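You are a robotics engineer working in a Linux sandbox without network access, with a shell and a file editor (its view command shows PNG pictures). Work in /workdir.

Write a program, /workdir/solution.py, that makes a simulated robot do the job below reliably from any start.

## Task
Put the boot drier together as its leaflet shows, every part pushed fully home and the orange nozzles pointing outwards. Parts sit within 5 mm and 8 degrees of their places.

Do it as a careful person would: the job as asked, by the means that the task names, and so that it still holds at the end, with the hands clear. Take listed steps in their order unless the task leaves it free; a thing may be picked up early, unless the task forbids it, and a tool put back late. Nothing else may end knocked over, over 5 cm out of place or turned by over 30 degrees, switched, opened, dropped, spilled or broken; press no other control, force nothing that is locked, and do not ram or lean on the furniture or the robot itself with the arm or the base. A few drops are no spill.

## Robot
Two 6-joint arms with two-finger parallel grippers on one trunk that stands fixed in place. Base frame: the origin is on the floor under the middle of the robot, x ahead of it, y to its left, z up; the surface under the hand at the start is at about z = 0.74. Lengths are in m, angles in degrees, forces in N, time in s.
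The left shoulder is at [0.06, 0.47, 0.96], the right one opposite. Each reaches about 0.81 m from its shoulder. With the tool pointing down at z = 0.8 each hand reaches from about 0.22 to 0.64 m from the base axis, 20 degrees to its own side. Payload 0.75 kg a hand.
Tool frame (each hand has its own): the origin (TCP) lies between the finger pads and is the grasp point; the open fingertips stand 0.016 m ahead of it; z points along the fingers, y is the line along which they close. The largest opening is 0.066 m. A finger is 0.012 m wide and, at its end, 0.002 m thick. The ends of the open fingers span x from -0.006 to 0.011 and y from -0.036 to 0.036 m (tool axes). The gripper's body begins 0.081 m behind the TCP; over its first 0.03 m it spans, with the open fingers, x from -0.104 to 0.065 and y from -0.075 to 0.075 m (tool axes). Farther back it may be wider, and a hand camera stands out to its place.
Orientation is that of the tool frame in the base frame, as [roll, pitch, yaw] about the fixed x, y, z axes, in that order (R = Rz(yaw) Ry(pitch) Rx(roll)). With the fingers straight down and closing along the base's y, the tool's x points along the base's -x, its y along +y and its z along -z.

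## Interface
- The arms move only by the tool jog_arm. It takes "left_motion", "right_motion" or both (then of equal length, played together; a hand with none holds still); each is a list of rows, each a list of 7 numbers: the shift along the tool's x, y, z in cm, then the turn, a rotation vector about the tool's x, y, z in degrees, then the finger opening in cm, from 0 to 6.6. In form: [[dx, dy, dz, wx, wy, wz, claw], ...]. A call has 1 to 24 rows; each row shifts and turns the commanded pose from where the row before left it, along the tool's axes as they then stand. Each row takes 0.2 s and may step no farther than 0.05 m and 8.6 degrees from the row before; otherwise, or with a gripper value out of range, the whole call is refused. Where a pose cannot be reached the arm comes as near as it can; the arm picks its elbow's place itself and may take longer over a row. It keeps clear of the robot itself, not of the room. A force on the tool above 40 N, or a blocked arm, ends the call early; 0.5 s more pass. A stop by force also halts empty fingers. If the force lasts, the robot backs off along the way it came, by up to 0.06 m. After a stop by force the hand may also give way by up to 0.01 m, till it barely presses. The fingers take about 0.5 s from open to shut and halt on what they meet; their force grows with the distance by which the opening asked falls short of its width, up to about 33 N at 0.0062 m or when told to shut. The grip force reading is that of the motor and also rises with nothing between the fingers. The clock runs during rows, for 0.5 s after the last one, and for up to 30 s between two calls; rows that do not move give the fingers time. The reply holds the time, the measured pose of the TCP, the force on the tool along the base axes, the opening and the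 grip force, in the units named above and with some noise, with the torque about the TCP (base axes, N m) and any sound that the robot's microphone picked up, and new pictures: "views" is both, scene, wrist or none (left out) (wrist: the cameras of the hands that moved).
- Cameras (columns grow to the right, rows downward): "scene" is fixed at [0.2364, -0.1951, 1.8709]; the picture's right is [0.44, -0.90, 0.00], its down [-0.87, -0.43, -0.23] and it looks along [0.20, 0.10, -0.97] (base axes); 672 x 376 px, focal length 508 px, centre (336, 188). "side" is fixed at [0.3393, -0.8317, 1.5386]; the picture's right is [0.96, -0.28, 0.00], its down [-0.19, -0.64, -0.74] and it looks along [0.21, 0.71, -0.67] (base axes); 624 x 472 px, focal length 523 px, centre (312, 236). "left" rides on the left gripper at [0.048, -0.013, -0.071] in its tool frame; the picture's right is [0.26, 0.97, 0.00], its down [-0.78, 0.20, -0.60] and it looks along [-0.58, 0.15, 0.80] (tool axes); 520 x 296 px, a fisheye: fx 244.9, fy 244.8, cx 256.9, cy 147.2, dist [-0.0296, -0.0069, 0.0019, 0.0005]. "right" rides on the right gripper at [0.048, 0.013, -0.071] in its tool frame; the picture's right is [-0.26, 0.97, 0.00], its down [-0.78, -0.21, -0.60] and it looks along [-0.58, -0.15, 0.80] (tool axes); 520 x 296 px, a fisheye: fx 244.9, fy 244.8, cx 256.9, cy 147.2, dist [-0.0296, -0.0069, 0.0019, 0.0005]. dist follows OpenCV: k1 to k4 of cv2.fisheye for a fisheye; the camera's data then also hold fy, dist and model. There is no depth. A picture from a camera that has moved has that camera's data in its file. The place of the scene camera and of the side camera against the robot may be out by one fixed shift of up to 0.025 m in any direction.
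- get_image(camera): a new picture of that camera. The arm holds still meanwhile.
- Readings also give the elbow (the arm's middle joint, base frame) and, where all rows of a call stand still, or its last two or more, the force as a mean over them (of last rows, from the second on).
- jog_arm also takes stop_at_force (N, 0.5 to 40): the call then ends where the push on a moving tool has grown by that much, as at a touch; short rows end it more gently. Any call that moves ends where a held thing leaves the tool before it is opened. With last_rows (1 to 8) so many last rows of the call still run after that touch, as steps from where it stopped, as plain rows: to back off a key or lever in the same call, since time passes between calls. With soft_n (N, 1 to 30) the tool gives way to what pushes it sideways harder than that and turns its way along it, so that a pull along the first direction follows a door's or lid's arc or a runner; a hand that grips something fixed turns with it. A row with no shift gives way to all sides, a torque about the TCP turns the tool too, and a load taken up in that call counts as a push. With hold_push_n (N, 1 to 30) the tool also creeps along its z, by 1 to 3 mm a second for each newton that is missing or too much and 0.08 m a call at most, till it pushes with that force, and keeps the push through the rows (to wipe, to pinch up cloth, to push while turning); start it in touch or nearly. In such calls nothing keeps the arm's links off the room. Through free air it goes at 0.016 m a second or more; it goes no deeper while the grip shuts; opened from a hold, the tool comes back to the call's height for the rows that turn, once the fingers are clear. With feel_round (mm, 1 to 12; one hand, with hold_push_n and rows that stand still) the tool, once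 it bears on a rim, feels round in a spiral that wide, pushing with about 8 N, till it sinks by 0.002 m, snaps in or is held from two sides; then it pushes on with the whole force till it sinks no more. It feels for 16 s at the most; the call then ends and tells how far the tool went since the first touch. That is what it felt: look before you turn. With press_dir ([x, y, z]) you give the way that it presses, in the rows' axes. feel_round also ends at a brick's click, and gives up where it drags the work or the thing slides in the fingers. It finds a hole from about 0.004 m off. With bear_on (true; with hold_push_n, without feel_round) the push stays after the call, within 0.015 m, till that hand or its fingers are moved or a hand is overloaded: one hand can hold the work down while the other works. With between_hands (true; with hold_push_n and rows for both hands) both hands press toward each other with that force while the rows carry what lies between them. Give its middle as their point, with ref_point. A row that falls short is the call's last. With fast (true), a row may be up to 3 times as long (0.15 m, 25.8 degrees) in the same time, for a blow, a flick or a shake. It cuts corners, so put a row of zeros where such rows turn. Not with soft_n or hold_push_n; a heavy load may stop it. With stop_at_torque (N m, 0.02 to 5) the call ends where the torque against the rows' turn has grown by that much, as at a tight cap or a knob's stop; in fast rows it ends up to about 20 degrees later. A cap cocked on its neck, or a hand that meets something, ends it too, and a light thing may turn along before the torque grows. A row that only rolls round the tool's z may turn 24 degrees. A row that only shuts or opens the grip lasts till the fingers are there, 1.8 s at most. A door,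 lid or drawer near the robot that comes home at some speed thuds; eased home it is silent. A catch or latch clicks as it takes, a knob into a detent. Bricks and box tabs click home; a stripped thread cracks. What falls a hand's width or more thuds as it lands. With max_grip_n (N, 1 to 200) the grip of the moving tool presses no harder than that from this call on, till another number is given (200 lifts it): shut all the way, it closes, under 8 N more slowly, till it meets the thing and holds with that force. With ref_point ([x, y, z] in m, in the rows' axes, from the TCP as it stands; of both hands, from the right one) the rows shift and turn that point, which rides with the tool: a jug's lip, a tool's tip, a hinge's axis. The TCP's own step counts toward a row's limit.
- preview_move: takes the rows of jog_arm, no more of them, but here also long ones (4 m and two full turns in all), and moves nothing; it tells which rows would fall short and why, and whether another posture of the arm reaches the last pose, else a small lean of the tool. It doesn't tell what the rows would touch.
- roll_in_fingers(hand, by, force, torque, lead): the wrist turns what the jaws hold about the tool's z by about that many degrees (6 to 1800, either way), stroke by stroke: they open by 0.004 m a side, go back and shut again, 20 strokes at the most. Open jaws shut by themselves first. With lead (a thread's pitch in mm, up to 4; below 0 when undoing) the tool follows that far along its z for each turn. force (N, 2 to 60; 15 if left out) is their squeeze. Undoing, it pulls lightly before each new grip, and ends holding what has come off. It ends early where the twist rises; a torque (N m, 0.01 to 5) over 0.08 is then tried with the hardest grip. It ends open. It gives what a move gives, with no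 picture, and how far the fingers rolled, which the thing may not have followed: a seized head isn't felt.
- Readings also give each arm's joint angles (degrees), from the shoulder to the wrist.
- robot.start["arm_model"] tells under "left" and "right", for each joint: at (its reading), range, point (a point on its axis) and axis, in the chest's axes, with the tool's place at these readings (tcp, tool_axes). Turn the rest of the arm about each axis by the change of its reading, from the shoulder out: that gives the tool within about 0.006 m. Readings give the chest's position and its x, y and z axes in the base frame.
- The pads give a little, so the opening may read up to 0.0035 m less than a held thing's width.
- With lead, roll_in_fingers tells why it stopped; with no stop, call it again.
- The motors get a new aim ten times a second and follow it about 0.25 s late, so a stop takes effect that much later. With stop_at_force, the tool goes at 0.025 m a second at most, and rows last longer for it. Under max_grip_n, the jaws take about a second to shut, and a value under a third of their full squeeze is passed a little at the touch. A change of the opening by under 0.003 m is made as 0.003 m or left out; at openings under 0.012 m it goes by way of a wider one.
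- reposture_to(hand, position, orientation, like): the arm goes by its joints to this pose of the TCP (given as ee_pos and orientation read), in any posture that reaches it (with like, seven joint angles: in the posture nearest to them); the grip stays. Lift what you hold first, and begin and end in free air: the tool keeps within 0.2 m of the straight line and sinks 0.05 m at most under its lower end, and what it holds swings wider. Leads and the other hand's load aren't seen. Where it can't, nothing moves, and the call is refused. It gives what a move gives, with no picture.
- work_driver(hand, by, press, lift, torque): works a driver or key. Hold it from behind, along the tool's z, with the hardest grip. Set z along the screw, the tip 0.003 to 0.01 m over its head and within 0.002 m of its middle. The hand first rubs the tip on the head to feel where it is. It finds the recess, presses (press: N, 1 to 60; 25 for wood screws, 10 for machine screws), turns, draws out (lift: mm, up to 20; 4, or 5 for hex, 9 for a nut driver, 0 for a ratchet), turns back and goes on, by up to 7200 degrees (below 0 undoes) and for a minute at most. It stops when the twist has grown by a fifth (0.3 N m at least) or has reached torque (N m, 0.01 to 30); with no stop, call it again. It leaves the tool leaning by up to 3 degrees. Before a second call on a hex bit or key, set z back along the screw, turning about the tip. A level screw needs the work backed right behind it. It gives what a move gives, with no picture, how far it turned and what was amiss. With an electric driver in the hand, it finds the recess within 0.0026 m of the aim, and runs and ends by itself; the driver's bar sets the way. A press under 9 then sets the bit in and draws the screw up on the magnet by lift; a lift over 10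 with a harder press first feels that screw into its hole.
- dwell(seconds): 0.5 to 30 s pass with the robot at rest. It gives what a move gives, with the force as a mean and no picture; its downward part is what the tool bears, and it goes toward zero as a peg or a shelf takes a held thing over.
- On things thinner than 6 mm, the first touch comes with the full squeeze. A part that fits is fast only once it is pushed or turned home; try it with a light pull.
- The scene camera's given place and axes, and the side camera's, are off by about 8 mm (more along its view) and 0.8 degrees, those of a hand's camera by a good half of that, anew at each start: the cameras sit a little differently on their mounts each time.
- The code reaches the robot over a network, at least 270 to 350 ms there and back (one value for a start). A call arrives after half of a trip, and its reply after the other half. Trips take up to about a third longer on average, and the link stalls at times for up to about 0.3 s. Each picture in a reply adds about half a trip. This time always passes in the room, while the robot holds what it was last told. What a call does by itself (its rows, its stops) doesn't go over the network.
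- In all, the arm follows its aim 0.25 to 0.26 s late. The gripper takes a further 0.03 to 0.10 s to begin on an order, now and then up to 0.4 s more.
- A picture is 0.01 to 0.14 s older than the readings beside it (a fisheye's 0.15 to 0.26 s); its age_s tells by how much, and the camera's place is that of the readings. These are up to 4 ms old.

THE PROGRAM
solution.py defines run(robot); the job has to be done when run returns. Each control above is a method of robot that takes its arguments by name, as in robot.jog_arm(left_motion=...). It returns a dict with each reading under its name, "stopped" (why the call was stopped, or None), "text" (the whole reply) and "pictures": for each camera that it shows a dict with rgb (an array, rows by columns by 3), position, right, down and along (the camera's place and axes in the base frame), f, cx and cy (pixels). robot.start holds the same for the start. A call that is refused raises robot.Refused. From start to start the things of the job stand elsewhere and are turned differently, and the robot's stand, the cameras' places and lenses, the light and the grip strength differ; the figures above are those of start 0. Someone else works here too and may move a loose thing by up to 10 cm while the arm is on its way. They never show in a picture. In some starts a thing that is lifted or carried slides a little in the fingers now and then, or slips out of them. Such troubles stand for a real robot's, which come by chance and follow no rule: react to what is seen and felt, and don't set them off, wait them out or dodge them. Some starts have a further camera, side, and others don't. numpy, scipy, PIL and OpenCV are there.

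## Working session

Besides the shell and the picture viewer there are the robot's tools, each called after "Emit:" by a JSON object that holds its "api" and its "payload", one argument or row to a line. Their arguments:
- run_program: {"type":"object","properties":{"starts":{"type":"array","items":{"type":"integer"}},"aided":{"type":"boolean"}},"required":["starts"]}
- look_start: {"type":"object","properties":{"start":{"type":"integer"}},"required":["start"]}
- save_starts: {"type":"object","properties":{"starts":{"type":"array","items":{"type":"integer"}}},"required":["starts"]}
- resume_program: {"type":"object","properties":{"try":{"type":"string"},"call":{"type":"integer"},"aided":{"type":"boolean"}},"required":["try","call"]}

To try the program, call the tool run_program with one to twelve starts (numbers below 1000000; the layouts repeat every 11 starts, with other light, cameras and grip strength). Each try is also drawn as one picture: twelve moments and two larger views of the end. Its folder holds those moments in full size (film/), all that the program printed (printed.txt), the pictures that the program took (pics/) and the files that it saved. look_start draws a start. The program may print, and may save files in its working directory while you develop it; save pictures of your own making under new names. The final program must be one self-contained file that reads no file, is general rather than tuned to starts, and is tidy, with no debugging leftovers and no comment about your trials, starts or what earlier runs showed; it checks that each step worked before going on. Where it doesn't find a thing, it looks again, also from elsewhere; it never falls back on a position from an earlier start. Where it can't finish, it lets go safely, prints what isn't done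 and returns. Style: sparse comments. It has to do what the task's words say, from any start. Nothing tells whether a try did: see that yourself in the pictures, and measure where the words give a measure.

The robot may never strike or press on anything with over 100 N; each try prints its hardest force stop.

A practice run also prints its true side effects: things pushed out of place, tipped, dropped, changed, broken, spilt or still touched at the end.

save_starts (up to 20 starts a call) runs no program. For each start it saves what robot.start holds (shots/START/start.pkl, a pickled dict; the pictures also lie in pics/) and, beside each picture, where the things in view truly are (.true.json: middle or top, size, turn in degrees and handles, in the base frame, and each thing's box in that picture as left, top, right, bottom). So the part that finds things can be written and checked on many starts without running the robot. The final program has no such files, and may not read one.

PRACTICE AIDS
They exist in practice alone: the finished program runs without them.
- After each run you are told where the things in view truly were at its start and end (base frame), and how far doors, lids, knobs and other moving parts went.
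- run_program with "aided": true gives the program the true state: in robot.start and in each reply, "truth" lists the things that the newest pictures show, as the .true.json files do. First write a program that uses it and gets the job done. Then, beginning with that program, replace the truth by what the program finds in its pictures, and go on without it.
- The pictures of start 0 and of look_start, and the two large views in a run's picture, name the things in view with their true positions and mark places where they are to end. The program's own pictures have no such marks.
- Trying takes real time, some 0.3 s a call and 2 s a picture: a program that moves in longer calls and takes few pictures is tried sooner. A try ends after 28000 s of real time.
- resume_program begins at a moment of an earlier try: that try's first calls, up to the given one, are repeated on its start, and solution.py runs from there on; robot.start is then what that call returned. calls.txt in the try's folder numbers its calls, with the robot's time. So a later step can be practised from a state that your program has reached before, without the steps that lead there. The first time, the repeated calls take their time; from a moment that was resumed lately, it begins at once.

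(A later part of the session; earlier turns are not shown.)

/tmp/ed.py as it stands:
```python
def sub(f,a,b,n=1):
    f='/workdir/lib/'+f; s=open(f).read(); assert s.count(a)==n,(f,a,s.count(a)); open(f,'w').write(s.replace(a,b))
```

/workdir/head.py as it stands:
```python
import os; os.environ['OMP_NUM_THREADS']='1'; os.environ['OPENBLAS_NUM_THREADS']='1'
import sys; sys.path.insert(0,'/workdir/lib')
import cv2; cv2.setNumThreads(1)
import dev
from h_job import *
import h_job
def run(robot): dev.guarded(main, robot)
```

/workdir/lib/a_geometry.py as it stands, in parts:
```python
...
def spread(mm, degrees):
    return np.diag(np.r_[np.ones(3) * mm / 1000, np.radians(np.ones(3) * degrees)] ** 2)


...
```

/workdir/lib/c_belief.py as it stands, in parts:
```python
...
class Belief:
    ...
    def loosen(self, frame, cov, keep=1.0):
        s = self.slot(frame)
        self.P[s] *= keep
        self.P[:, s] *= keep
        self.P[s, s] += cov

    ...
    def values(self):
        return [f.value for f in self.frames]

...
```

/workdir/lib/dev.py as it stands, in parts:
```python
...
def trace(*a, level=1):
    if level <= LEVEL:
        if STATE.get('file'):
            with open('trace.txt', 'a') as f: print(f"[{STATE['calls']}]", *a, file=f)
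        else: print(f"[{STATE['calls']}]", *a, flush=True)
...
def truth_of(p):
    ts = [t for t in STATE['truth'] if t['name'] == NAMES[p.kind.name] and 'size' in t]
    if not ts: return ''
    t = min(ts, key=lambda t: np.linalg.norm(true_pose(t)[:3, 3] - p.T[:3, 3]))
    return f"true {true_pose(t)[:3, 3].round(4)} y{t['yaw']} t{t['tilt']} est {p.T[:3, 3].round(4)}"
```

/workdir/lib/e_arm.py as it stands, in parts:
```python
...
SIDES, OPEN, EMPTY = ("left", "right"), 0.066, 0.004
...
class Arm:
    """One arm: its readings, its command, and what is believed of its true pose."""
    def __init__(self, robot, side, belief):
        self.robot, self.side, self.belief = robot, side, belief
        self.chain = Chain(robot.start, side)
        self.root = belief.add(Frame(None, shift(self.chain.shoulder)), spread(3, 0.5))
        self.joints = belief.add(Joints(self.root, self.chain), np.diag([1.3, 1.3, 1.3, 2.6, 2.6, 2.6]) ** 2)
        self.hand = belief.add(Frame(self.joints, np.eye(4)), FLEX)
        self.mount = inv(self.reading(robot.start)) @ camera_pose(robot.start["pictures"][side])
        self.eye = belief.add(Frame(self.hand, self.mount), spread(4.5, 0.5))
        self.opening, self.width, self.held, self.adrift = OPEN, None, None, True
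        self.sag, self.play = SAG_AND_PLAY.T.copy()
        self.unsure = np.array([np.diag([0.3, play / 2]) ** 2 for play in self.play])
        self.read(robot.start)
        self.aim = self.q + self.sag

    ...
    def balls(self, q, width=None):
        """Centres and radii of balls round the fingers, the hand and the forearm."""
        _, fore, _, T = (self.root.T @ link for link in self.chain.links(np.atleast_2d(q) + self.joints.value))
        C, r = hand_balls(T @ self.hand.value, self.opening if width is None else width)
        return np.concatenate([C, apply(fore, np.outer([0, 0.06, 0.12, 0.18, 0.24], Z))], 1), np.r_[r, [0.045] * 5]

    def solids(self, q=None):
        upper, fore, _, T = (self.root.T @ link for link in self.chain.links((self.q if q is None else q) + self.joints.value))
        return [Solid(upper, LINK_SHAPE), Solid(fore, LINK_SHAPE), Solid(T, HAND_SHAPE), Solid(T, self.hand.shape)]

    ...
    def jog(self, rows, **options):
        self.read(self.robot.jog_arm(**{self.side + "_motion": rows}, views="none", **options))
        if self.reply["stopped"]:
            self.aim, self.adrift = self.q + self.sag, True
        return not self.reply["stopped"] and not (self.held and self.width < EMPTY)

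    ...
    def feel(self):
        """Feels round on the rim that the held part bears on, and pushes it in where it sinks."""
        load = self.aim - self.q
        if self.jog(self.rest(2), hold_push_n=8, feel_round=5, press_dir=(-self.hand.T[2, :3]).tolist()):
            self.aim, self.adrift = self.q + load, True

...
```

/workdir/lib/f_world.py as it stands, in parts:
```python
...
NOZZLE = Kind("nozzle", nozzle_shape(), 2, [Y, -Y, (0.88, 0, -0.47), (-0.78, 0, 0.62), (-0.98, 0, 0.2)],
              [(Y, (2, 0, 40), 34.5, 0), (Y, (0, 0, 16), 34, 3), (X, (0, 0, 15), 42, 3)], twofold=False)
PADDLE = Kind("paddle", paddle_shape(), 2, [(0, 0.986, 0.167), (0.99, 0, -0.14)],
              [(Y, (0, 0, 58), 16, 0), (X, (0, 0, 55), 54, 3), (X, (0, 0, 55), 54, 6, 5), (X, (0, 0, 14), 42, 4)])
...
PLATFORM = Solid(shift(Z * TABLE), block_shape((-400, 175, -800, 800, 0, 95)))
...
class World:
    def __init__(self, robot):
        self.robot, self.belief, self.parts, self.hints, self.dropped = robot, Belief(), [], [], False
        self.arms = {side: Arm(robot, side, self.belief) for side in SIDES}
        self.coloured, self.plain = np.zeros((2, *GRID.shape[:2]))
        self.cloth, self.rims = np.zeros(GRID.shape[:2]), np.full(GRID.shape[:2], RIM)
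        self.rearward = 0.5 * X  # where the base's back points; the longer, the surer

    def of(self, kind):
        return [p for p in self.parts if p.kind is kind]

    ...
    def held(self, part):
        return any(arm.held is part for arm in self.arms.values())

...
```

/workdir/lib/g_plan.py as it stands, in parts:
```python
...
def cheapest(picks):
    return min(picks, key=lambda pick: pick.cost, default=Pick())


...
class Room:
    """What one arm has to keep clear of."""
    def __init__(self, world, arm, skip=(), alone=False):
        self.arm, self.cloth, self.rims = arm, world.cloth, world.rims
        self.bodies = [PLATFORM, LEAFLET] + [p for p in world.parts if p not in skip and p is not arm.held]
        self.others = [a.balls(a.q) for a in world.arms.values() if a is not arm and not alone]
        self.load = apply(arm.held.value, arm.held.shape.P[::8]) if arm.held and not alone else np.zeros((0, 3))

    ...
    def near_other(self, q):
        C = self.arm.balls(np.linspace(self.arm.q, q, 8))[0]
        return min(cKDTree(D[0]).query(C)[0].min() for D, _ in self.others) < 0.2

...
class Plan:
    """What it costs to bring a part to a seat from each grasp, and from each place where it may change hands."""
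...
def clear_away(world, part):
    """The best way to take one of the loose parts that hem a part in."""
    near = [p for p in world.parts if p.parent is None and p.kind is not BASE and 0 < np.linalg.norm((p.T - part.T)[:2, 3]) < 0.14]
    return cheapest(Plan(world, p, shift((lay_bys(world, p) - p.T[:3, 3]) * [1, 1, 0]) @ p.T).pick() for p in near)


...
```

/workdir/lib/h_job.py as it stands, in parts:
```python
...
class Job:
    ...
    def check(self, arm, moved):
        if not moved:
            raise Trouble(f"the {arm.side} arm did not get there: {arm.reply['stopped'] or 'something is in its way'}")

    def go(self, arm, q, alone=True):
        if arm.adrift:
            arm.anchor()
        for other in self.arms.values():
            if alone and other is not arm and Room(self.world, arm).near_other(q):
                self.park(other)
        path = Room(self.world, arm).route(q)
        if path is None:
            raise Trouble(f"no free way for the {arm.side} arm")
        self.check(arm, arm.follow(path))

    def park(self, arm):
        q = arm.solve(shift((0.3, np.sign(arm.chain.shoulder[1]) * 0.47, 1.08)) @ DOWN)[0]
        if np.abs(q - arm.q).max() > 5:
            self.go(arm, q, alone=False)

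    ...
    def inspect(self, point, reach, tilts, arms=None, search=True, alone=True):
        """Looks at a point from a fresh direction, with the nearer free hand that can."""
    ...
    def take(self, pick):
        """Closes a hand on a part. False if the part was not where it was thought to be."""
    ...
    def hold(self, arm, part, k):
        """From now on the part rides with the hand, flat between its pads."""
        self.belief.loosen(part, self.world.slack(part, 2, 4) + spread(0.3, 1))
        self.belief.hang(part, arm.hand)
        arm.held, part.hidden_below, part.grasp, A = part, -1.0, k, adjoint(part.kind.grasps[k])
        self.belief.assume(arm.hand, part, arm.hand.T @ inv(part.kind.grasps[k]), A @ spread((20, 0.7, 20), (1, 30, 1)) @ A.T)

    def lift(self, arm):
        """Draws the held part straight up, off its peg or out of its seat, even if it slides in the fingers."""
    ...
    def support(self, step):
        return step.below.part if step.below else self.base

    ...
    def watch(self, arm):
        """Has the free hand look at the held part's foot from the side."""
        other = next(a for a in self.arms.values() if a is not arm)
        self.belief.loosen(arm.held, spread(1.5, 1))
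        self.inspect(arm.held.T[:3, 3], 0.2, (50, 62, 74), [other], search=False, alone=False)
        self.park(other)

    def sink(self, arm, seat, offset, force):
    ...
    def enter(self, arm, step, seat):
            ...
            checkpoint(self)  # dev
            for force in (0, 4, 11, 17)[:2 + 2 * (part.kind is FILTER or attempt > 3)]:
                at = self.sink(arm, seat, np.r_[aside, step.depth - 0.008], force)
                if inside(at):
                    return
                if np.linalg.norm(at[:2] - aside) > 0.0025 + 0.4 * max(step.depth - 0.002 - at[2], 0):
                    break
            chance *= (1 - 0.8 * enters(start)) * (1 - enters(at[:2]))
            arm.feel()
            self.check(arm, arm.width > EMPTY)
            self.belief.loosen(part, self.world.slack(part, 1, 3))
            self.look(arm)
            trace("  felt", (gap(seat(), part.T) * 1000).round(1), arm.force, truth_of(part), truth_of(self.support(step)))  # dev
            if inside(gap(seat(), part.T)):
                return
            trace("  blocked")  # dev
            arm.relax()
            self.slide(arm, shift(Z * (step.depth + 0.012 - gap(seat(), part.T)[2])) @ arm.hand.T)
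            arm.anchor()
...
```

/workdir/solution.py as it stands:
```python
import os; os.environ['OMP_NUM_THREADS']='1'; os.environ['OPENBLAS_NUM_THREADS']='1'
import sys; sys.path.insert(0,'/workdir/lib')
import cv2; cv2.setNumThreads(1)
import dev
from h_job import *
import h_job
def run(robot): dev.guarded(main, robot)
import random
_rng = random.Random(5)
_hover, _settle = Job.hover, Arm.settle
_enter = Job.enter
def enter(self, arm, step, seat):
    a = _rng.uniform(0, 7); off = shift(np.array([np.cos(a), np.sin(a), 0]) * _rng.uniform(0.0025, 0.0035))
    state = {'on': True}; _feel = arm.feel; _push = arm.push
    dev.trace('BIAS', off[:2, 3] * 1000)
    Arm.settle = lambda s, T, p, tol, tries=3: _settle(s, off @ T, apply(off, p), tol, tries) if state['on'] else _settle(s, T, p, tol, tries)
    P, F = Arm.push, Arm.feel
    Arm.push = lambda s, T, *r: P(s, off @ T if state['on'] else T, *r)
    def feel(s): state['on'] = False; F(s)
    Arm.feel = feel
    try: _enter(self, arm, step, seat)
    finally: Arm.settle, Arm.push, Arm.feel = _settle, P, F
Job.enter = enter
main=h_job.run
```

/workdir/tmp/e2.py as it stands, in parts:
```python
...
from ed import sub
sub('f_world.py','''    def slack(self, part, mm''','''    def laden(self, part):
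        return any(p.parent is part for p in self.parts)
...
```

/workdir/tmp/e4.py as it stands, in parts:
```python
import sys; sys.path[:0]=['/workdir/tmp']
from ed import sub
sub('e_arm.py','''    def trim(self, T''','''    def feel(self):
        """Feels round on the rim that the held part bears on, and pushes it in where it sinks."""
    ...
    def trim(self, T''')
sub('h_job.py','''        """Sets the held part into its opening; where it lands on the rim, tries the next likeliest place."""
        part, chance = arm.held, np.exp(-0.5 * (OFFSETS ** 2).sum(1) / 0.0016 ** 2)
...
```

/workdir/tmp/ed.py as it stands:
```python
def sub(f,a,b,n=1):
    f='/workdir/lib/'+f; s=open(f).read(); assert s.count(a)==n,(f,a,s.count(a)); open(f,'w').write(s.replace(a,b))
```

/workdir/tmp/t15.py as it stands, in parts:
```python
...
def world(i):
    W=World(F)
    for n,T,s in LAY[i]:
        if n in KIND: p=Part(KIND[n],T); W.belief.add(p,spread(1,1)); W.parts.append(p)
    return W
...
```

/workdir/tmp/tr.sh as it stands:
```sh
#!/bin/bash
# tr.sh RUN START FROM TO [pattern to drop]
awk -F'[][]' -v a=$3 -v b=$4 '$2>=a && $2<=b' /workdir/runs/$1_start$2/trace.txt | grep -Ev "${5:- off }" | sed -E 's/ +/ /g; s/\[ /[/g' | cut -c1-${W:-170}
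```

```bash
cd /workdir && sed -n 100,190p lib/g_plan.py; sed -n 286,292p runs/030_start62/calls.txt | cut -c1-300; sed -n 70,128p lib/a_geometry.py
```

```text
        kind, self.world, self.part = part.kind, world, part
        self.rooms = [Room(world, arm, [part], alone=True) for arm in world.arms.values()]
        rests = [shift(-apply(kind.rests[n], kind.shape.middle) * [1, 1, 0]) @ kind.rests[n] for n in {0, part.rest}]
        self.places = np.array([*seats] + [shift(p) @ turn(Z, a) @ R for p, a, R in product(spots, range(0, 360, 30), rests)])
        self.left = np.where(np.arange(len(self.places)) < len(seats), 0, np.inf)
        costs = np.array([self.grips(T) for T in self.places])
        for _ in range(4):
            self.onward = (costs + self.left[:, None, None]).min(0) + kind.costs
            self.left = np.minimum(self.left, (costs + self.onward).min((1, 2)) + REGRASP)

    def add_as_held(self, spots, cost):
        """Adds places where the part is let go of as it hangs, though it may topple."""
        R = pose(self.part.T[:3, :3])
        V = apply(R, self.part.shape.V)
        low = shift(-V[V[:, 2].argmin()]) @ R
        more = [shift(p) @ turn(Z, a) @ low for p, a in product(spots, range(0, 360, 30))]
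        self.places, self.left = np.array([*self.places, *more]), np.r_[self.left, [cost] * len(more)]

    def grips(self, T):
        return np.array([room.costs(T @ self.part.kind.grasps, self.part.kind.openings) for room in self.rooms])

    def pick(self, angles=(0,)):
        """The best way to take the part where it is, with the hand askew by one of these angles."""
        part, picks = self.part, []
        for (room, onward), angle in product(zip(self.rooms, self.onward), angles):
            G = askew(part.T @ part.kind.grasps, angle)
            if angle:
                costs = Room(self.world, room.arm, alone=True).costs(G, OPEN) + REGRASP / 2 + abs(angle) / 10
            else:
                costs = room.costs(G, part.kind.openings)
            costs += onward + part.shunned[room.arm.side]
            picks.append(Pick(costs.min(), room.arm, part, costs.argmin(), angle))
        return cheapest(picks)

    def place(self, arm):
        """The cost and the number of the best place for the part as this arm holds it."""
        room, part = self.rooms[SIDES.index(arm.side)], self.part
        costs = room.costs(self.places @ inv(part.value), part.kind.openings[part.grasp]) + self.left
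        return costs.min(), costs.argmin()


def lay_bys(world, part):
    """Spots on the bare table where a part can be set down to be taken anew."""
    spots = np.array([(x, y, TABLE) for x, y in product((0.28, 0.37, 0.47), (-0.42, -0.33, -0.24, -0.07, 0.07, 0.24, 0.33, 0.42))])
    free = distance(spots + Z * 0.03, [p for p in world.parts if p is not part]) > 0.03 + np.ptp(part.shape.V, axis=0).max() / 2.4
    return spots[free & (on_grid(world.rims, spots) < RIM) & (on_grid(cv2.dilate(world.cloth, np.ones((17, 17))), spots) == 0)]


def clear_away(world, part):
    """The best way to take one of the loose parts that hem a part in."""
    near = [p for p in world.parts if p.parent is None and p.kind is not BASE and 0 < np.linalg.norm((p.T - part.T)[:2, 3]) < 0.14]
    return cheapest(Plan(world, p, shift((lay_bys(world, p) - p.T[:3, 3]) * [1, 1, 0]) @ p.T).pick() for p in near)


def haulage(world, base, way):
    """The hold that draws the base along a way with the least twist, and the part of the way that it manages."""
    d, at = gap(way[0], way[1]), BASE.grasps[:, :3, 3]
    load = unit(np.r_[d[:2], 0.125 * d[5]])
    twist = 0.125 * load[2] - at[:, 0] * load[1] + at[:, 1] * load[0]
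    strain = (twist / 0.035) ** 2 + 4 * (BASE.grasps[:, :2, 1] @ load[:2]) ** 2
    best, stretch = Pick(), []
    for arm in world.arms.values():
        room, costs = Room(world, arm, [base], alone=True), np.zeros(len(at))
        shove = np.maximum(unit(at[:, :2] - apply(inv(way[0]), arm.chain.shoulder)[:2]) @ load[:2], 0)
        for n, T in enumerate(way):
            costs = np.maximum(costs, room.costs(T @ BASE.grasps, BASE.openings, np.isfinite(costs)))
            total = costs + BASE.costs + base.shunned[arm.side] + strain + 5 * shove + 3 * (len(way) - 1 - n)
            if n and total.min() < best.cost:
                best, stretch = Pick(total.min(), arm, base, total.argmin()), way[1:n + 1]
            room.bodies = [b for b in room.bodies if b in (PLATFORM, LEAFLET) or base not in b.line()]
    return best, stretch


def viewpoints(world, arm, point, reach, tilts, shun, alone):
    """Postures from which a hand's camera has a point in clear sight, the best first."""
    az, tilt, roll = (a.ravel() for a in np.meshgrid(np.arange(0, 360, 20), tilts, (0, -35, 35, -75, 75, 180)))
    sight = shift(point) @ turn(Z, az) @ turn(Y, -tilt) @ DOWN @ turn(Z, roll) @ shift(-Z * reach)
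    q, room = arm.solve(sight @ turn(Y, 15) @ shift(-arm.mount[:3, 3]))
    k = np.flatnonzero(room > 0.1)
    if not len(k):
        return []
    hard, over = Room(world, arm, alone=alone).clearance(q[k], OPEN)
    screens = [PLATFORM, *world.parts] + [s for a in world.arms.values() if a is not arm and not alone for s in a.solids()]
    costs = (np.abs(q[k] - arm.q) @ [1, 1, 1, 0.7, 0.7, 0.5] / 250 + np.maximum(1 - room[k], 0) ** 2 + np.abs(roll[k]) / 200
             + 4 * np.maximum(1 - hard / MARGIN, 0) ** 2 + 50 * np.maximum(0.02 - over, 0))
    for n in np.flatnonzero(hard > 0.015):
        eye = sight[k[n], :3, 3]
        rays = unit(point + ring(0.05, 0.05, 0.02, 0)[::2] - eye)
        costs[n] += 4 * np.mean(cast(eye, rays, screens)[0] < reach - 0.05)
        costs[n] += sum(2 * np.exp(-(np.linalg.norm(eye - old) / reach / 0.45) ** 2) for old in shun)
    return [q[k[n]] for n in np.argsort(costs) if hard[n] > 0.015][:4]
286 643.5 s jog_arm
287 643.9 s get_image
288 650.2 s jog_arm
289 651.5 s reposture_to
290 657.3 s jog_arm
291 659.1 s jog_arm
292 659.5 s get_image
def lean(T):
    return np.degrees(np.arccos(np.clip(T[..., 2, 2], -1, 1)))


def spread(mm, degrees):
    return np.diag(np.r_[np.ones(3) * mm / 1000, np.radians(np.ones(3) * degrees)] ** 2)


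def world_spread(T, mm, degrees):
    """A spread that is given along the world's axes, along those of T."""
    A = adjoint(pose(T[:3, :3].T))
    return A @ spread(mm, degrees) @ A.T


def between(A, B, step):
    d = gap(A, B)
    n = int(np.ceil(max(np.linalg.norm(d[:3]) / step, np.linalg.norm(d[3:]) * 0.3 / step, 1)))
    return np.array([A @ small(d * k / n) for k in range(1, n + 1)])


class Chain:
    """Kinematics of an arm with a spherical wrist, from its shoulder."""
    USED = [0, 1, 3, 4, 5, 6]

    def __init__(self, start, side):
        model = start["arm_model"][side]
        chest = pose(np.array(start["chest axes"]).T, start["chest position"])
        at = apply(chest, np.array([*model["point"], model["tcp"]]))
        self.shoulder, self.limits = at[1], np.array(model["range"])[self.USED]
        self.upper, self.fore, self.hand = (np.linalg.norm(at[a] - at[b]) for a, b in ((1, 3), (3, 5), (5, 7)))
        self.axis = Z * np.sign(model["axis"][0][2])
        self.bend = np.degrees(np.arccos((at[3] - at[1])[2] / self.upper)) - model["at"][1]

    def links(self, q):
        """Poses of the upper arm, the forearm, the wrist and the tool."""
        q = np.moveaxis(q, -1, 0)
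        upper = turn(self.axis, q[0]) @ turn(Y, q[1] + self.bend)
        fore = upper @ shift(Z * self.upper) @ turn(Y, q[2] - self.bend)
        wrist = fore @ shift(Z * self.fore) @ turn(self.axis, q[3]) @ turn(Y, q[4])
        return upper, fore, wrist, wrist @ turn(self.axis, q[5]) @ shift(Z * self.hand)

    def tool(self, q):
        return self.links(q)[3]

    def rates(self, q):
        """The tool's motion along its own axes for a degree of each joint."""
        D = inv(self.tool(q)) @ self.tool(q + np.eye(6) * 1e-3)
        return np.vstack([D[:, :3, 3].T, D[:, 2, 1], D[:, 0, 2], D[:, 1, 0]]) / 1e-3

    def solve(self, T):
        """Joint angles for tool poses, and the reach that is left."""
        w = T[..., :3, 3] - T[..., :3, 2] * self.hand
        d, a, b = np.linalg.norm(w, axis=-1), self.upper, self.fore
        acos = lambda c: np.degrees(np.arccos(np.clip(c, -1, 1)))
        lift = acos(w[..., 2] / d) - acos((d * d + a * a - b * b) / (2 * a * d)) - self.bend
        elbow = acos((d * d - a * a - b * b) / (2 * a * b)) + self.bend
        M, s = turn(Y, -lift - elbow) @ turn(Z, -heading(w)) @ T, self.axis[2]
        roll = heading(M[..., 2, :2] * [-1, 1])
        return np.stack([s * heading(w), lift, elbow, s * heading(M[..., :2, 2]), acos(M[..., 2, 2]), s * roll], -1), a + b - d
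```

```bash
cd /workdir && grep -h " off \|OFF" runs/030_start61/trace.txt | cut -c1-70; echo; grep -h " off \|OFF" runs/030_start62/trace.txt | cut -c1-70; python - <<'E'
import pickle,numpy as np
np.set_printoptions(suppress=True,precision=2,linewidth=200)
for s,(a,b) in ((61,(140,260)),(62,(170,300))):
    L=pickle.load(open(f'/workdir/runs/030_start{s}/loads.pkl','rb'))
    for c,side,aim,q,f,t,st in L:
        if side=='right' and a<=c<=b: print(c,aim-q)
    print()
E
ls runs/030_start62
```

```text
[16] off [-0.24   1.013  0.005 -0.128 -0.037 -0.235] q [ -12.713   34.
[24] off [ 0.021 -1.298 -0.172 -0.18   0.055 -0.347] q [ 18.484 -19.62
[62] off [ 0.56  -1.132  0.335 -0.489 -0.18   0.822] q [  2.129 -23.97
[91] off [ 0.009 -1.274  0.171 -0.066  0.225  0.307] q [  1.534 -23.89
[117] off [ 0.015  1.492 -1.243 -0.045  1.066 -0.194] q [ 33.692  59.4
[164] off [ 0.462 -1.163  1.931  0.088 -1.056 -0.252] q [ 59.851  35.6
[238] off [ 0.541  1.216 -0.646 -0.339  0.295  0.843] q [ 34.856  60.7
[245] off [ 0.042  0.335 -1.09   0.02   0.451  0.193] q [34.317 57.647
[252] off [ 0.095 -1.8    0.506 -0.383 -0.284  0.249] q [  1.562 -24.4
[255] off [-0.038  0.755 -1.027  0.29   0.625 -0.289] q [ 60.902  43.4
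[256] off [ 0.023 -0.689  1.384 -0.218 -0.691 -0.245] q [ 60.925  42.5
[267] off [ 0.003 -0.047  1.21  -0.032 -0.704 -0.074] q [ 60.924  42.3
[268] off [ 0.001  0.032 -1.368 -0.07   1.211  0.236] q [ 60.925  42.4
[278] off [-0.133  1.306 -0.245  0.179  0.409 -0.181] q [ 60.222  40.3
[280] off [ 0.023 -1.23   0.913 -0.309 -1.18   0.455] q [ 60.371  37.3
[290] off [-0.045  0.064  1.254  0.109 -1.139 -0.07 ] q [ 60.471  38.1
[317] off [-0.135 -1.33   1.348  0.38  -0.635 -0.364] q [ 44.722   1.4
[388] off [-0.024  0.749 -1.063  0.253  0.389  0.038] q [ 78.479  50.7
[410] off [-0.131  1.024 -0.719 -0.006  0.197 -0.335] q [ 81.754  48.4
[414] off [-0.104 -1.593  1.568 -0.129 -0.656  0.652] q [ 8.475 45.482
[451] off [-0.013  1.267  0.545  0.035 -0.452 -0.179] q [-3.298 28.874
[462] off [-0.612 -0.237 -0.523  0.474  1.041 -0.313] q [ 65.385  18.3
[527] off [ 0.874 -2.049  0.64  -0.712  0.342  0.984] q [  2.901 -25.0
[535] off [-0.046 -0.53   1.044 -0.536 -0.76   0.018] q [ 35.718  41.0
[538] off [-0.115  0.677 -1.268  0.672  0.629  0.231] q [ 89.256  37.6

[2] off [-0.599 -1.224  0.13   0.106  0.195 -0.392] q [ -0.596 -23.637
[12] off [ 0.032  1.293 -0.267 -0.254 -0.3    0.356] q [  7.465  13.52
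[16] off [-0.432  1.073  0.389 -0.128 -0.451 -0.466] q [ -13.859   36.
[45] off [ 0.599 -1.247 -0.636 -0.347  0.186  0.107] q [  1.714 -22.47
[56] off [-0.084 -1.601  0.577 -0.076 -0.437 -0.197] q [ -1.879 -23.75
[57] off [-0.287  1.039  0.023  0.512 -0.26  -0.372] q [ 67.402  38.02
[95] off [-0.112 -1.395  0.063 -0.289  0.093 -0.372] q [ -2.278 -23.81
[115] off [ 0.289 -1.809  1.228 -0.029 -0.524  0.23 ] q [  1.316 -23.1
[117] off [ 0.251  1.105 -0.385  0.165 -0.155  0.696] q [  49.082   42
[135] off [-0.192 -0.574  1.079  0.123 -0.321 -0.607] q [ 8.464 59.304
[139] off [-0.035  0.835 -1.005 -0.259  0.389  0.224] q [10.496 62.363
[146] off [ 0.007  0.361 -1.705 -0.134  0.758 -0.292] q [ 58.185  24.3
[181] off [-0.274 -0.475  1.065 -0.542 -0.372 -0.651] q [ -4.874  48.8
[196] off [ 0.397  0.424 -1.275  0.107  0.957  0.03 ] q [ 59.01   38.8
[288] OFF [ -0.25    6.517 -12.07   -0.15    6.283  -1.932] q [ 36.702
[296] off [-0.108 -0.573  1.127 -0.007 -0.725  0.47 ] q [ 34.462  56.9
[302] off [ 0.095 -1.39   0.023 -0.399 -0.659  0.268] q [  1.134 -22.3
[320] off [ 0.008  1.612 -0.465  0.079  0.153 -0.089] q [ 58.311  38.2
[322] off [-0.01  -1.189 -0.239 -0.259  0.266 -0.054] q [ 59.151  36.7
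[329] off [-0.063 -0.276  0.358 -0.146 -1.004 -0.116] q [ 59.133  37.9
[372] off [ 0.05   1.167 -1.228  0.223  0.417 -0.286] q [ 56.685  31.4
[399] off [ 1.239 -0.266 -0.769 -0.504  0.406  0.782] q [  2.433 -21.3
[419] off [-0.503  1.235 -1.254  0.226  0.839 -0.337] q [  9.755  49.8
[430] off [-0.11  -0.654  1.777  0.385 -0.632 -0.256] q [  77.137   48
[463] off [-0.034 -1.283  0.601  0.037 -0.263  0.475] q [ 19.364  51.3
[499] off [ 0.624  1.153 -0.633 -0.354  0.509  0.23 ] q [  7.025  22.9
[509] off [ 0.098 -1.035  0.453 -0.416 -0.526 -0.142] q [  0.841 -21.9
[510] off [-0.057 -1.19   1.674  1.153 -0.324 -0.745] q [ 63.346  16.6
[540] off [-0.134  0.028  0.492 -1.249 -0.583  1.811] q [ 2.853 45.049
[578] off [-0.154 -1.324 -0.379  0.017  0.336 -0.244] q [ -2.384 -23.6
[579] off [ 0.223  0.764  1.078  0.661 -0.086 -0.607] q [ 46.005 -11.3
[585] off [-0.257  0.745 -1.223 -0.488  0.414  0.086] q [ 86.672  36.1
[587] off [ 0.373 -1.43  -0.014 -0.304  0.113  0.176] q [ -1.601 -23.6
140 [ 0.24  0.41 -0.16  0.08 -0.35  0.23]
141 [0.31 1.11 0.14 1.12 0.16 0.03]
142 [ 0.36  0.93  0.09  0.94 -0.    0.09]
143 [0.34 1.62 0.61 1.8  0.26 0.25]
144 [ 0.42  2.64  0.57  2.01  0.1  -0.02]
145 [ 0.44 -0.19 -0.41 -0.43 -0.03  0.23]
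146 [ 0.25 -0.98 -0.38 -0.16  0.14  0.07]
148 [ 0.18 -1.16 -1.02  0.12 -0.07 -0.22]
162 [ 0.67 -0.6  -0.31 -0.57  0.42  0.55]
238 [ 0.3  -0.56 -0.39 -0.47  0.11  0.43]
241 [-0.09 -2.28  0.49 -0.15 -0.05 -0.24]
242 [-0.06 -2.65  0.6  -0.35 -0.51  0.5 ]
243 [-0.03 -2.8   1.11 -0.29 -0.81  0.51]
245 [-0.06 -2.96  1.91 -0.32 -1.04  0.31]
246 [-0.07 -2.45  1.17 -0.43 -0.56 -0.2 ]
247 [-0.04 -2.37  1.46 -0.45 -1.16  0.51]
249 [-0.07 -2.77  0.46 -0.28 -0.31  0.39]
253 [ 0.29 -0.77 -0.16 -0.05 -0.47  0.2 ]
255 [ 0.12 -2.88  1.68 -0.34 -1.1  -0.21]
256 [ 0.1  -2.13  0.29 -0.36 -0.12  0.71]
257 [ 0.11 -2.06  0.62 -0.1  -0.76  0.25]
259 [ 0.11 -2.07  0.66 -0.29 -0.61 -0.09]
260 [ 0.11 -1.89  0.59 -0.16 -0.72  0.46]

170 [-0.11  0.18 -0.3   0.22 -0.12 -0.69]
171 [ 0.04  0.37  0.48 -0.69  0.73 -0.06]
172 [ 0.23 -0.22  0.88 -0.6   0.14  0.18]
173 [-0.04  0.79  1.19 -0.23  1.03 -0.45]
174 [-0.23  2.15  1.66 -0.6   1.25 -0.42]
175 [-0.03 -1.37  0.54  0.15 -0.63 -0.25]
176 [ 0.03 -1.61  0.25 -0.03 -0.52  0.03]
177 [-0.03 -1.09 -0.65  0.05  0.06 -0.09]
179 [-0.29 -1.85  0.35  0.31 -0.35 -0.27]
194 [-0.51 -1.63  0.44 -0.34  0.38 -0.4 ]
288 [ 0.3  -6.69 11.74 -0.16 -5.93  1.52]
290 [ 0.25 -2.21  0.12 -0.21 -0.46  0.56]
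291 [ 0.24 -2.47  0.14 -0.08 -0.53  0.67]
294 [-0.39 -2.56  0.43 -0.19 -0.46  0.69]
296 [-0.28 -0.51 -0.71 -0.19  0.27  0.21]
297 [-0.29 -0.74 -0.53  0.06 -0.36 -0.5 ]
299 [-0.25 -2.44 -0.62 -0.09 -0.08 -0.16]

calls.txt
ck
dbg
film
film.png
loads.pkl
pics
printed.txt
solution.py
trace.txt
```

```bash
cd /workdir && python - <<'E'
import sys; sys.path[:0]=['/workdir/tmp']
from ed import sub
sub('e_arm.py',"""        if self.reply["stopped"]:
            self.aim, self.adrift = self.q + self.sag, True
""","""        if self.reply["stopped"]:
            self.aim, self.adrift, self.other.adrift = self.q + self.sag, True, True
""")
sub('e_arm.py',"self.opening, self.width, self.held, self.adrift = OPEN, None, None, True","self.opening, self.width, self.held, self.other, self.adrift = OPEN, None, None, None, True")
sub('f_world.py',"""        self.arms = {side: Arm(robot, side, self.belief) for side in SIDES}
""","""        left, right = (Arm(robot, side, self.belief) for side in SIDES)
        self.arms, left.other, right.other = {"left": left, "right": right}, right, left
""")
sub('h_job.py',"""        for other in self.arms.values():
            if alone and other is not arm and Room(self.world, arm).near_other(q):
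                self.park(other)
""","""        if alone and Room(self.world, arm).near_other(q):
            self.park(arm.other)
""")
sub('h_job.py',"""        other = next(a for a in self.arms.values() if a is not arm)
        self.belief.loosen(arm.held, spread(1.5, 1))
        self.inspect(arm.held.T[:3, 3], 0.2, (50, 62, 74), [other], search=False, alone=False)
        self.park(other)
""","""        self.belief.loosen(arm.held, spread(1.5, 1))
        self.inspect(arm.held.T[:3, 3], 0.2, (50, 62, 74), [arm.other], search=False, alone=False)
        self.park(arm.other)
""")
sub('h_job.py',"""            arm.feel()
            self.check(arm, arm.width > EMPTY)
""","""            if part.kind is not NOZZLE:  # a long pipe would only sway along with it
                arm.feel()
                self.check(arm, arm.width > EMPTY)
""")
sub('g_plan.py',"""        self.others = [a.balls(a.q) for a in world.arms.values() if a is not arm and not alone]""","""        self.others = [] if alone else [arm.other.balls(arm.other.q)]""")
sub('g_plan.py',"""    screens = [PLATFORM, *world.parts] + [s for a in world.arms.values() if a is not arm and not alone for s in a.solids()]""","""    screens = [PLATFORM, *world.parts] + ([] if alone else arm.other.solids())""")
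E
cat > stress3.txt <<'E'
_hover, _pick, _fetch = Job.hover, Plan.pick, Job.fetch
def hover(self, arm, step, target, looks):
    _hover(self, arm, step, target, looks)
    if looks == 3:
        a = gap(target(), arm.held.T) * 1000
        self.watch(arm)
        dev.trace('WATCH', a.round(1), (gap(target(), arm.held.T) * 1000).round(1), dev.truth_of(arm.held), dev.truth_of(self.support(step)))
Job.hover = hover
S = {'cleared': False}
def pick(self, angles=(0,)):
    if self.part.kind in (NOZZLE, PADDLE) and S['cleared']:
        p = _pick(self, (-48, -36, 36, 48))
        if p.cost < 30: return p._replace(cost=p.cost / 3)
    return _pick(self, angles)
Plan.pick = pick
def fetch(self, step):
    if step.kind is NOZZLE and not S['cleared']:
        p = cheapest(clear_away(self.world, p) for p in self.world.of(NOZZLE)); S['cleared'] = True
        dev.trace('CLEAR', p.cost, p.part and p.part.kind.name)
        if np.isfinite(p.cost) and self.take(p):
            self.hold(p.arm, p.part, p.grasp); self.lift(p.arm)
    else: _fetch(self, step)
Job.fetch = fetch
main=h_job.run
E
cat head.py stress3.txt > solution.py; python -c "
import sys; sys.path.insert(0,'/workdir'); import solution"
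```

```text
(no output)
```

Emit:
{"api": "run_program", "payload": {
  "starts": [63,64],
  "aided": true
}}

```text
start 63: the program ran to its end; ended at 1310 s after 527 calls; force stops 0; side effects: none; picture: runs/031_start63/film.png
truly, at the start (base frame, m): boot drier base middle [0.582, -0.062, 0.777], turned -84.0 degrees; long pipe middle [0.595, 0.264, 0.823], turned -94.0 degrees; short pipe middle [0.505, 0.271, 0.788], turned -94.0 degrees; boot nozzle middle [0.555, -0.304, 0.783], turned -90.0 degrees; glove paddle middle [0.47, -0.308, 0.788], turned -90.0 degrees; long pipe middle [0.588, 0.174, 0.823], turned -94.0 degrees; short pipe middle [0.498, 0.181, 0.788], turned -94.0 degrees; boot nozzle middle [0.534, -0.407, 0.783], turned 73.0 degrees; glove paddle middle [0.574, -0.52, 0.784], turned -129.0 degrees; charcoal filter middle [0.655, -0.36, 0.774], turned -90.0 degrees; pipe tray middle [0.547, 0.223, 0.746], turned -94.0 degrees; yellow t-shirt middle [0.583, -0.651, 0.772], its own corners (two of the hem, then the upper outer ends) [[0.504, -0.655, 0.741], [0.576, -0.647, 0.741], [0.632, -0.749, 0.741], [0.528, -0.574, 0.741]], the middle of its top edge [0.667, -0.673, 0.745], 21% lying open
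truly, at the end (base frame, m): boot drier base middle [0.284, -0.005, 0.777], turned -89.0 degrees; long pipe middle [0.329, -0.074, 0.876], turned -89.0 degrees; short pipe middle [0.246, 0.064, 0.841], turned -89.0 degrees; boot nozzle middle [0.326, 0.08, 0.976], turned 92.0 degrees; glove paddle middle [0.246, 0.064, 0.911], turned -89.0 degrees; long pipe middle [0.326, 0.066, 0.876], turned -88.0 degrees; short pipe middle [0.249, -0.075, 0.841], turned -89.0 degrees; boot nozzle middle [0.33, -0.087, 0.976], turned -89.0 degrees; glove paddle middle [0.249, -0.075, 0.911], turned -89.0 degrees; charcoal filter middle [0.288, -0.005, 0.79], turned 91.0 degrees; teal towel middle [0.555, 0.492, 0.761], its own corners [[0.572, 0.5, 0.743], [0.666, 0.531, 0.754], [0.521, 0.517, 0.777], [0.407, 0.55, 0.743]], 24% lying open; nozzle tray middle [0.565, -0.36, 0.748], turned -90.0 degrees

start 64: the program ran to its end; ended at 1398 s after 558 calls; force stops 0; side effects: none; picture: runs/031_start64/film.png
truly, at the start (base frame, m): boot drier base middle [0.599, 0.036, 0.777], turned -76.0 degrees; long pipe middle [0.585, 0.362, 0.823], turned -90.0 degrees; short pipe middle [0.495, 0.361, 0.788], turned -90.0 degrees; boot nozzle middle [0.552, -0.21, 0.783], turned -87.0 degrees; glove paddle middle [0.468, -0.218, 0.788], turned -87.0 degrees; long pipe middle [0.585, 0.272, 0.823], turned -90.0 degrees; short pipe middle [0.495, 0.271, 0.788], turned -90.0 degrees; boot nozzle middle [0.523, -0.403, 0.764], turned -173.0 degrees; glove paddle middle [0.663, -0.321, 0.788], turned 89.0 degrees; charcoal filter middle [0.655, -0.261, 0.774], turned -87.0 degrees; pipe tray middle [0.54, 0.317, 0.746], turned -90.0 degrees; yellow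 t-shirt middle [0.583, -0.551, 0.772], its own corners (two of the hem, then the upper outer ends) [[0.504, -0.555, 0.741], [0.576, -0.547, 0.741], [0.632, -0.649, 0.741], [0.528, -0.474, 0.741]], the middle of its top edge [0.667, -0.573, 0.745], 21% lying open
truly, at the end (base frame, m): boot drier base middle [0.284, -0.005, 0.777], turned -90.0 degrees; long pipe middle [0.328, -0.075, 0.876], turned -90.0 degrees; short pipe middle [0.248, 0.065, 0.841], turned 90.0 degrees; boot nozzle middle [0.327, 0.079, 0.976], turned 91.0 degrees; glove paddle middle [0.247, 0.066, 0.911], turned -90.0 degrees; long pipe middle [0.328, 0.065, 0.876], turned 91.0 degrees; short pipe middle [0.248, -0.075, 0.841], turned -91.0 degrees; boot nozzle middle [0.328, -0.088, 0.976], turned -90.0 degrees; glove paddle middle [0.248, -0.075, 0.911], turned -90.0 degrees; charcoal filter middle [0.288, -0.004, 0.79], turned 90.0 degrees; teal towel middle [0.555, 0.592, 0.761], its own corners [[0.572, 0.6, 0.743], [0.666, 0.631, 0.754], [0.521, 0.617, 0.777], [0.407, 0.65, 0.743]], 24% lying open; yellow t-shirt middle [0.583, -0.551, 0.772], its own corners (two of the hem, then the upper outer ends) [[0.504, -0.555, 0.741], [0.576, -0.547, 0.741], [0.632, -0.649, 0.741], [0.528, -0.474, 0.741]], the middle of its top edge [0.667, -0.573, 0.745], 21% lying open; pipe tray middle [0.538, 0.316, 0.746], turned -89.0 degrees
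missed the nozzle
```

```bash
cd /workdir && python tmp/ev.py 031; grep -h "WATCH\|CLEAR\|FETCH.*\(noz\|pad\)\|gripped.*\(noz\|pad\)" runs/031_start*/trace.txt | sed -E 's/ +/ /g; s/\[ /[/g; s/ true.*//' | cut -c1-130
```

```text
031_start63 [526] h h 75:forget base [ 0.294 -0.086  0.74 ] 78:FLIP h 92:forget base [ 0.371 -0.057  0.74 ] h h | 129:fil 3.2 r ok1 z-2.1 
   175:lon 0.0 l F ok1 z0.2 
   218:lon 0.0 l ok1 z-0.3 277:SET DOWN 1000.0 [ 0.28 -0.42  0.74] 0.0 90.0 
   290:noz 4.6 r 299:Jnoz[9,-1,0,-22,-51,-88] ok1 z-0.7 
   327:noz 4.6 r 336:Jnoz[10,1,1,0,-38,127] ok1 z-0.3 | 365:sho 1.4 l ok1 z0.8 | 411:sho 0.0 l ok1 z0.9 | 436:pad 4.1 r ok1 z-0.8 
   476:pad 4.3 r ok1 z-1.3 521:CHECK  
031_start64 [558] h h h h 
   98:fil 9.2 r 142:Jfil[0,1,-2,10,-13,-3] ok1 z-2.1 
   142:lon 0.0 l F ok1 z0. 
   191:lon 0.0 l F ok1 z-0.6 244:SET DOWN 1000.0 [ 0.28 -0.42  0.74] 0.0 90.0 
   256:noz 4.7 r 271:TROUBLE missed the nozzle 273:Jnoz[-1,1,0,-3,-1,160] 
   273:noz 4.8 r 283:Jnoz[7,2,6,44,155,-76] 292:Jnoz[4,0,-3,1,-132,-8] ok1 z0.9 
   309:noz 8.3 r 318:SET DOWN 10.1 [ 0.349 -0.383  0.759] 61.89373017919814 -59.99999999999999 | 331:noz 0.1 r ok1 z0. 
   373:sho 1.3 l F ok1 z0.1 
   424:sho 0.0 l 438:Jsho[0,3,-6,51,2,-4] ok1 z-0.1 | 461:pad 4.2 r ok1 z-0.3 
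   506:pad 4.4 r 508:Jpad[8,5,0,11,1,-26] 517:Jpad[-1,-2,-7,-19,-10,21] ok1 z-2.4 549:CHECK  
[150] WATCH [0.8 0.4 0.6 11.6 -0.8 -5.3] [1.9 -0.3 0.1 -5.3 -28.4 10.1]
[201] WATCH [-0.3 -1. -1.7 0.2 4. 0.3] [-0.2 -2.5 -3.9 -2.3 -6.4 2.6]
[247] WATCH [-1.9 -0.3 0.8 2.6 6.2 -4.8] [-2.7 0.1 -0.3 5.8 7. -3.6]
[267] CLEAR 0.0 paddle
[275] gripped paddle 0.0142 0.016 33.1
[290] FETCH nozzle 4.6 right [0.554 -0.298 0.743] 0 [0.5 0. -0.866] 0.0625 askew 36
[297] gripped nozzle 0.0343 0.0345 32.6
[312] WATCH [0.6 0.5 -0.6 -0.1 -9.8 0.5] [0.9 0.6 -0.6 -1.7 10.5 5.1]
[327] FETCH nozzle 4.6 right [0.527 -0.427 0.743] 0 [0.174 0. -0.985] 0.0625 askew -36
[334] gripped nozzle 0.0347 0.0345 32.5
[346] WATCH [0.6 0.3 -0.3 -4.3 1.7 -3.4] [0.6 0.5 -0.8 8. 18.5 -5.3]
[395] WATCH [-2.2 -0.1 2.5 6.2 8.8 -2. ] [-2.2 -0.3 0.5 -2.7 6. 4.2]
[425] WATCH [-0.6 -0.3 -1.1 -0.9 2. 0.1] [-0.6 -0.3 -1.1 -0.9 2. 0.1]
[436] FETCH paddle 4.1 right [0.28 -0.419 0.74 ] 0 [0.5 0. -0.866] 0.03 askew 36
[443] gripped paddle 0.0139 0.016 32.7
[459] WATCH [0.9 0.4 0.7 1.4 -2.2 -0.5] [0.7 -0.4 0. -3.2 -1.2 -8. ]
[476] FETCH paddle 4.3 right [0.57 -0.529 0.739] 0 [-0.342 0. -0.94 ] 0.03 askew 36
[484] gripped paddle 0.0142 0.016 32.7
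[500] WATCH [0.2 0.5 -0.7 5.3 5.8 -1.6] [0.2 -1.9 -1.9 9.2 3. -7.6]
[121] WATCH [-0.2 -0.5 -0.4 2.7 3. -0.9] [1.9 -0.1 0. 14.1 -15.3 4. ]
[174] WATCH [0.5 0.9 -0.1 11. 3.7 -3.5] [0.3 -0.3 -1.8 6.5 -1.9 -0.5]
[219] WATCH [-0.4 -0.2 0.4 -1.7 -0.3 0.6] [-0.9 -0.8 -0.8 -1.6 -0.6 2.7]
[234] CLEAR 0.0 paddle
[242] gripped paddle 0.0142 0.016 32.6
[256] FETCH nozzle 4.7 right [0.557 -0.207 0.742] 0 [0.5 0. -0.866] 0.0625 askew 36
[268] gripped nozzle 0.0432 0.0345 31.1
[273] FETCH nozzle 4.8 right [0.559 -0.206 0.743] 0 [0.5 0. -0.866] 0.0625 askew 36
[281] gripped nozzle 0.0342 0.0345 32.3
[293] WATCH [-0. 0.8 -0.4 0.3 -9.7 1.3] [3.6 1.8 -3.6 -0.8 -143.1 -7. ]
[309] FETCH nozzle 8.3 right [0.568 -0.408 0.757] 62 [0.766 0. -0.643] 0.0625 askew 36
[316] gripped nozzle 0.0336 0.0345 32.7
[331] FETCH nozzle 0.1 right [0.347 -0.384 0.758] 61 [0.174 0. -0.985] 0.0625 askew 0
[340] gripped nozzle 0.0338 0.0345 33.1
[357] WATCH [0.8 0.1 -0.6 -3.8 1.4 -0.1] [0.8 0.2 -1.7 1.7 7. -7.5]
[402] WATCH [0.3 -0.8 -1.9 7. -12. 0.1] [0.3 -0.8 -1.8 6.8 -11.8 0.4]
[446] WATCH [0.9 0.4 0.5 -2.6 -5.1 -1.1] [0.9 0.4 0.5 -2.6 -5.1 -1.1]
[461] FETCH paddle 4.2 right [0.28 -0.42 0.741] 0 [0.5 0. -0.866] 0.03 askew 36
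[468] gripped paddle 0.0138 0.016 32.6
[487] WATCH [-0.1 -0.3 -1.6 -3.2 -2.5 1.4] [0.1 -1.1 -2.8 -10.9 1.6 -7.3]
[506] FETCH paddle 4.4 right [0.669 -0.332 0.743] 0 [0.342 0. -0.94 ] 0.03 askew -36
[512] gripped paddle 0.014 0.016 33.0
[525] WATCH [0. -0.6 -0.7 -3.7 12.5 1.1] [-0.1 0.5 -2. -1.8 15.1 0.8]
```

```bash
cd /workdir && W=150 tmp/tr.sh 031 63 62 96 ' off |probe|facing'; echo; W=150 tmp/tr.sh 030 61 58 71 ' off |probe|facing';  echo; W=150 tmp/tr.sh 030 62 50 60 ' off |probe|facing'
```

```text
[63] track [('base', 0.93, 317), ('long ', 0.91, 20), ('short', 0.83, 26), ('nozzl', 0.84, 12), ('short', 0.95, 46)] 0.6
[64] grasp miss [1.293 0.831 0.021 1.318 0.334 1.451]
[65] gripped base 0.035 0.0345 32.8
[67] track [('base', 0.86, 248), ('short', 0.87, 29), ('filte', 0.6, 18), ('short', 0.92, 28)] 1.6
[67] hauled [9. -14. 0. 2. 4. -47.] crept [4. -0. -0. 6. -4. 13.] [13.6 -6.4 0.4] 0.035 11.1
[69] track [('base', 0.87, 227), ('short', 0.89, 17)] 0.8
[69] hauled [9. -18. -0. 3. 1. -88.] crept [6. 0. -2. 24. -7. 43.] [15.9 -3.4 0.7] 0.0356 14.2
[70] >> jog_arm stopped in row 10 (left hand): the held thing left the tool; the commanded pose is now the measured one []
[71] track [('base', 0.12, 238), ('nozzl', 0.49, 38), ('paddl', 0.8, 66), ('nozzl', 0.74, 10)] 0.2
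[71] refit base 0.13 236 
[71] refit nozzle 0.65 26 
[71] hauled [-28. 50. -0. 2. 0. 36.] crept [6. 5. -1. 26. 16. 42.] [-0.5 -0.2 -0.4] 0.0 3.0
[75] track [('base', 0.15, 365), ('long ', 0.9, 39)] 1.0
[75] refit base 0.16 337 
[75] forget base [0.294 -0.086 0.74 ]
[78] track [('long ', 0.89, 112), ('long ', 0.89, 134)] 0.6
[81] track [('long ', 0.85, 24), ('long ', 0.94, 42), ('short', 0.75, 21), ('nozzl', 0.84, 27), ('short', 0.86, 29), ('base', 0.95, 297)] 4.5
[81] base left [0.04 0.074 0. -0. 0. 0.185]
[81] haul right False 0.6 [0.07 0.041 0.076] [0. -0.174 -0.985] [1. 0. 0.] 2
[83] track [('paddl', 0.87, 16), ('base', 0.94, 454)] 1.4
[88] track [('base', 0.03, 433)] 0.0
[88] refit base 0.03 433 
[92] track [('paddl', 0.87, 33), ('base', 0.04, 347)] 0.5
[92] refit base 0.04 348 
[92] forget base [0.371 -0.057 0.74 ]
[96] track [('long ', 0.91, 24), ('long ', 0.81, 20), ('short', 0.91, 63), ('short', 0.91, 80), ('base', 0.94, 359)] 1.3
[96] base left [-0.044 0.033 -0. -0. -0. 0.218]
[96] haul right False 0.1 [0.07 -0.043 0.076] [0. 0.342 -0.94 ] [1. 0. 0.] 2

[61] track [('base', 0.89, 313), ('nozzl', 0.81, 18)] 1.1
[61] base left [-0.126 -0.001 0. -0.008 0.002 -0.042]
[61] haul right True 1.2 [0.07 -0.04 0.076] [0. 0. -1.] [0. -1. 0.] 3
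[64] track [('base', 0.09, 486)] 0.0
[64] refit base 0.09 486 
[69] track [('base', 0.05, 335), ('paddl', 0.65, 68), ('long ', 0.91, 28), ('nozzl', 0.92, 40), ('short', 0.84, 76), ('nozzl', 0.84, 15)] 2.1
[69] refit base 0.05 338 
[69] forget base [0.298 0.111 0.74 ]
[71] track [('filte', 0.57, 15), ('nozzl', 0.83, 16), ('nozzl', 0.89, 20), ('base', 0.94, 372)] 0.2
[71] base left [-0.134 0.053 0. 0. -0. -0.068]
[71] haul left False 1.7 [-0.07 0.043 0.076] [0. -0.342 -0.94 ] [1. 0. 0.] 2

[53] track [('base', 0.06, 455), ('nozzl', 0.82, 12), ('long ', 0.83, 16), ('short', 0.9, 22)] 0.4
[53] refit base 0.06 457 
[58] track [('base', 0.03, 433), ('nozzl', 0.85, 26), ('long ', 0.89, 29), ('filte', 0.62, 17), ('short', 0.85, 13)] 2.8
[58] refit base 0.03 435 
[58] forget base [0.466 0.055 0.74 ]
[60] track [('long ', 0.92, 37), ('short', 0.82, 16), ('base', 0.89, 416)] 0.9
[60] base left [-0.025 0.243 0. -0. -0. 0.215]
[60] haul right False 2.5 [0.07 0.035 0.074] [0. 0.643 -0.766] [1. 0. 0.] 3
```

```bash
cd /workdir && cat head.py - > solution.py <<< 'main=h_job.run'; df -h /workdir | tail -1; du -sh runs
```

```text
/dev/vda        252G  4.2G   77G   6% /
2.7G	runs
```

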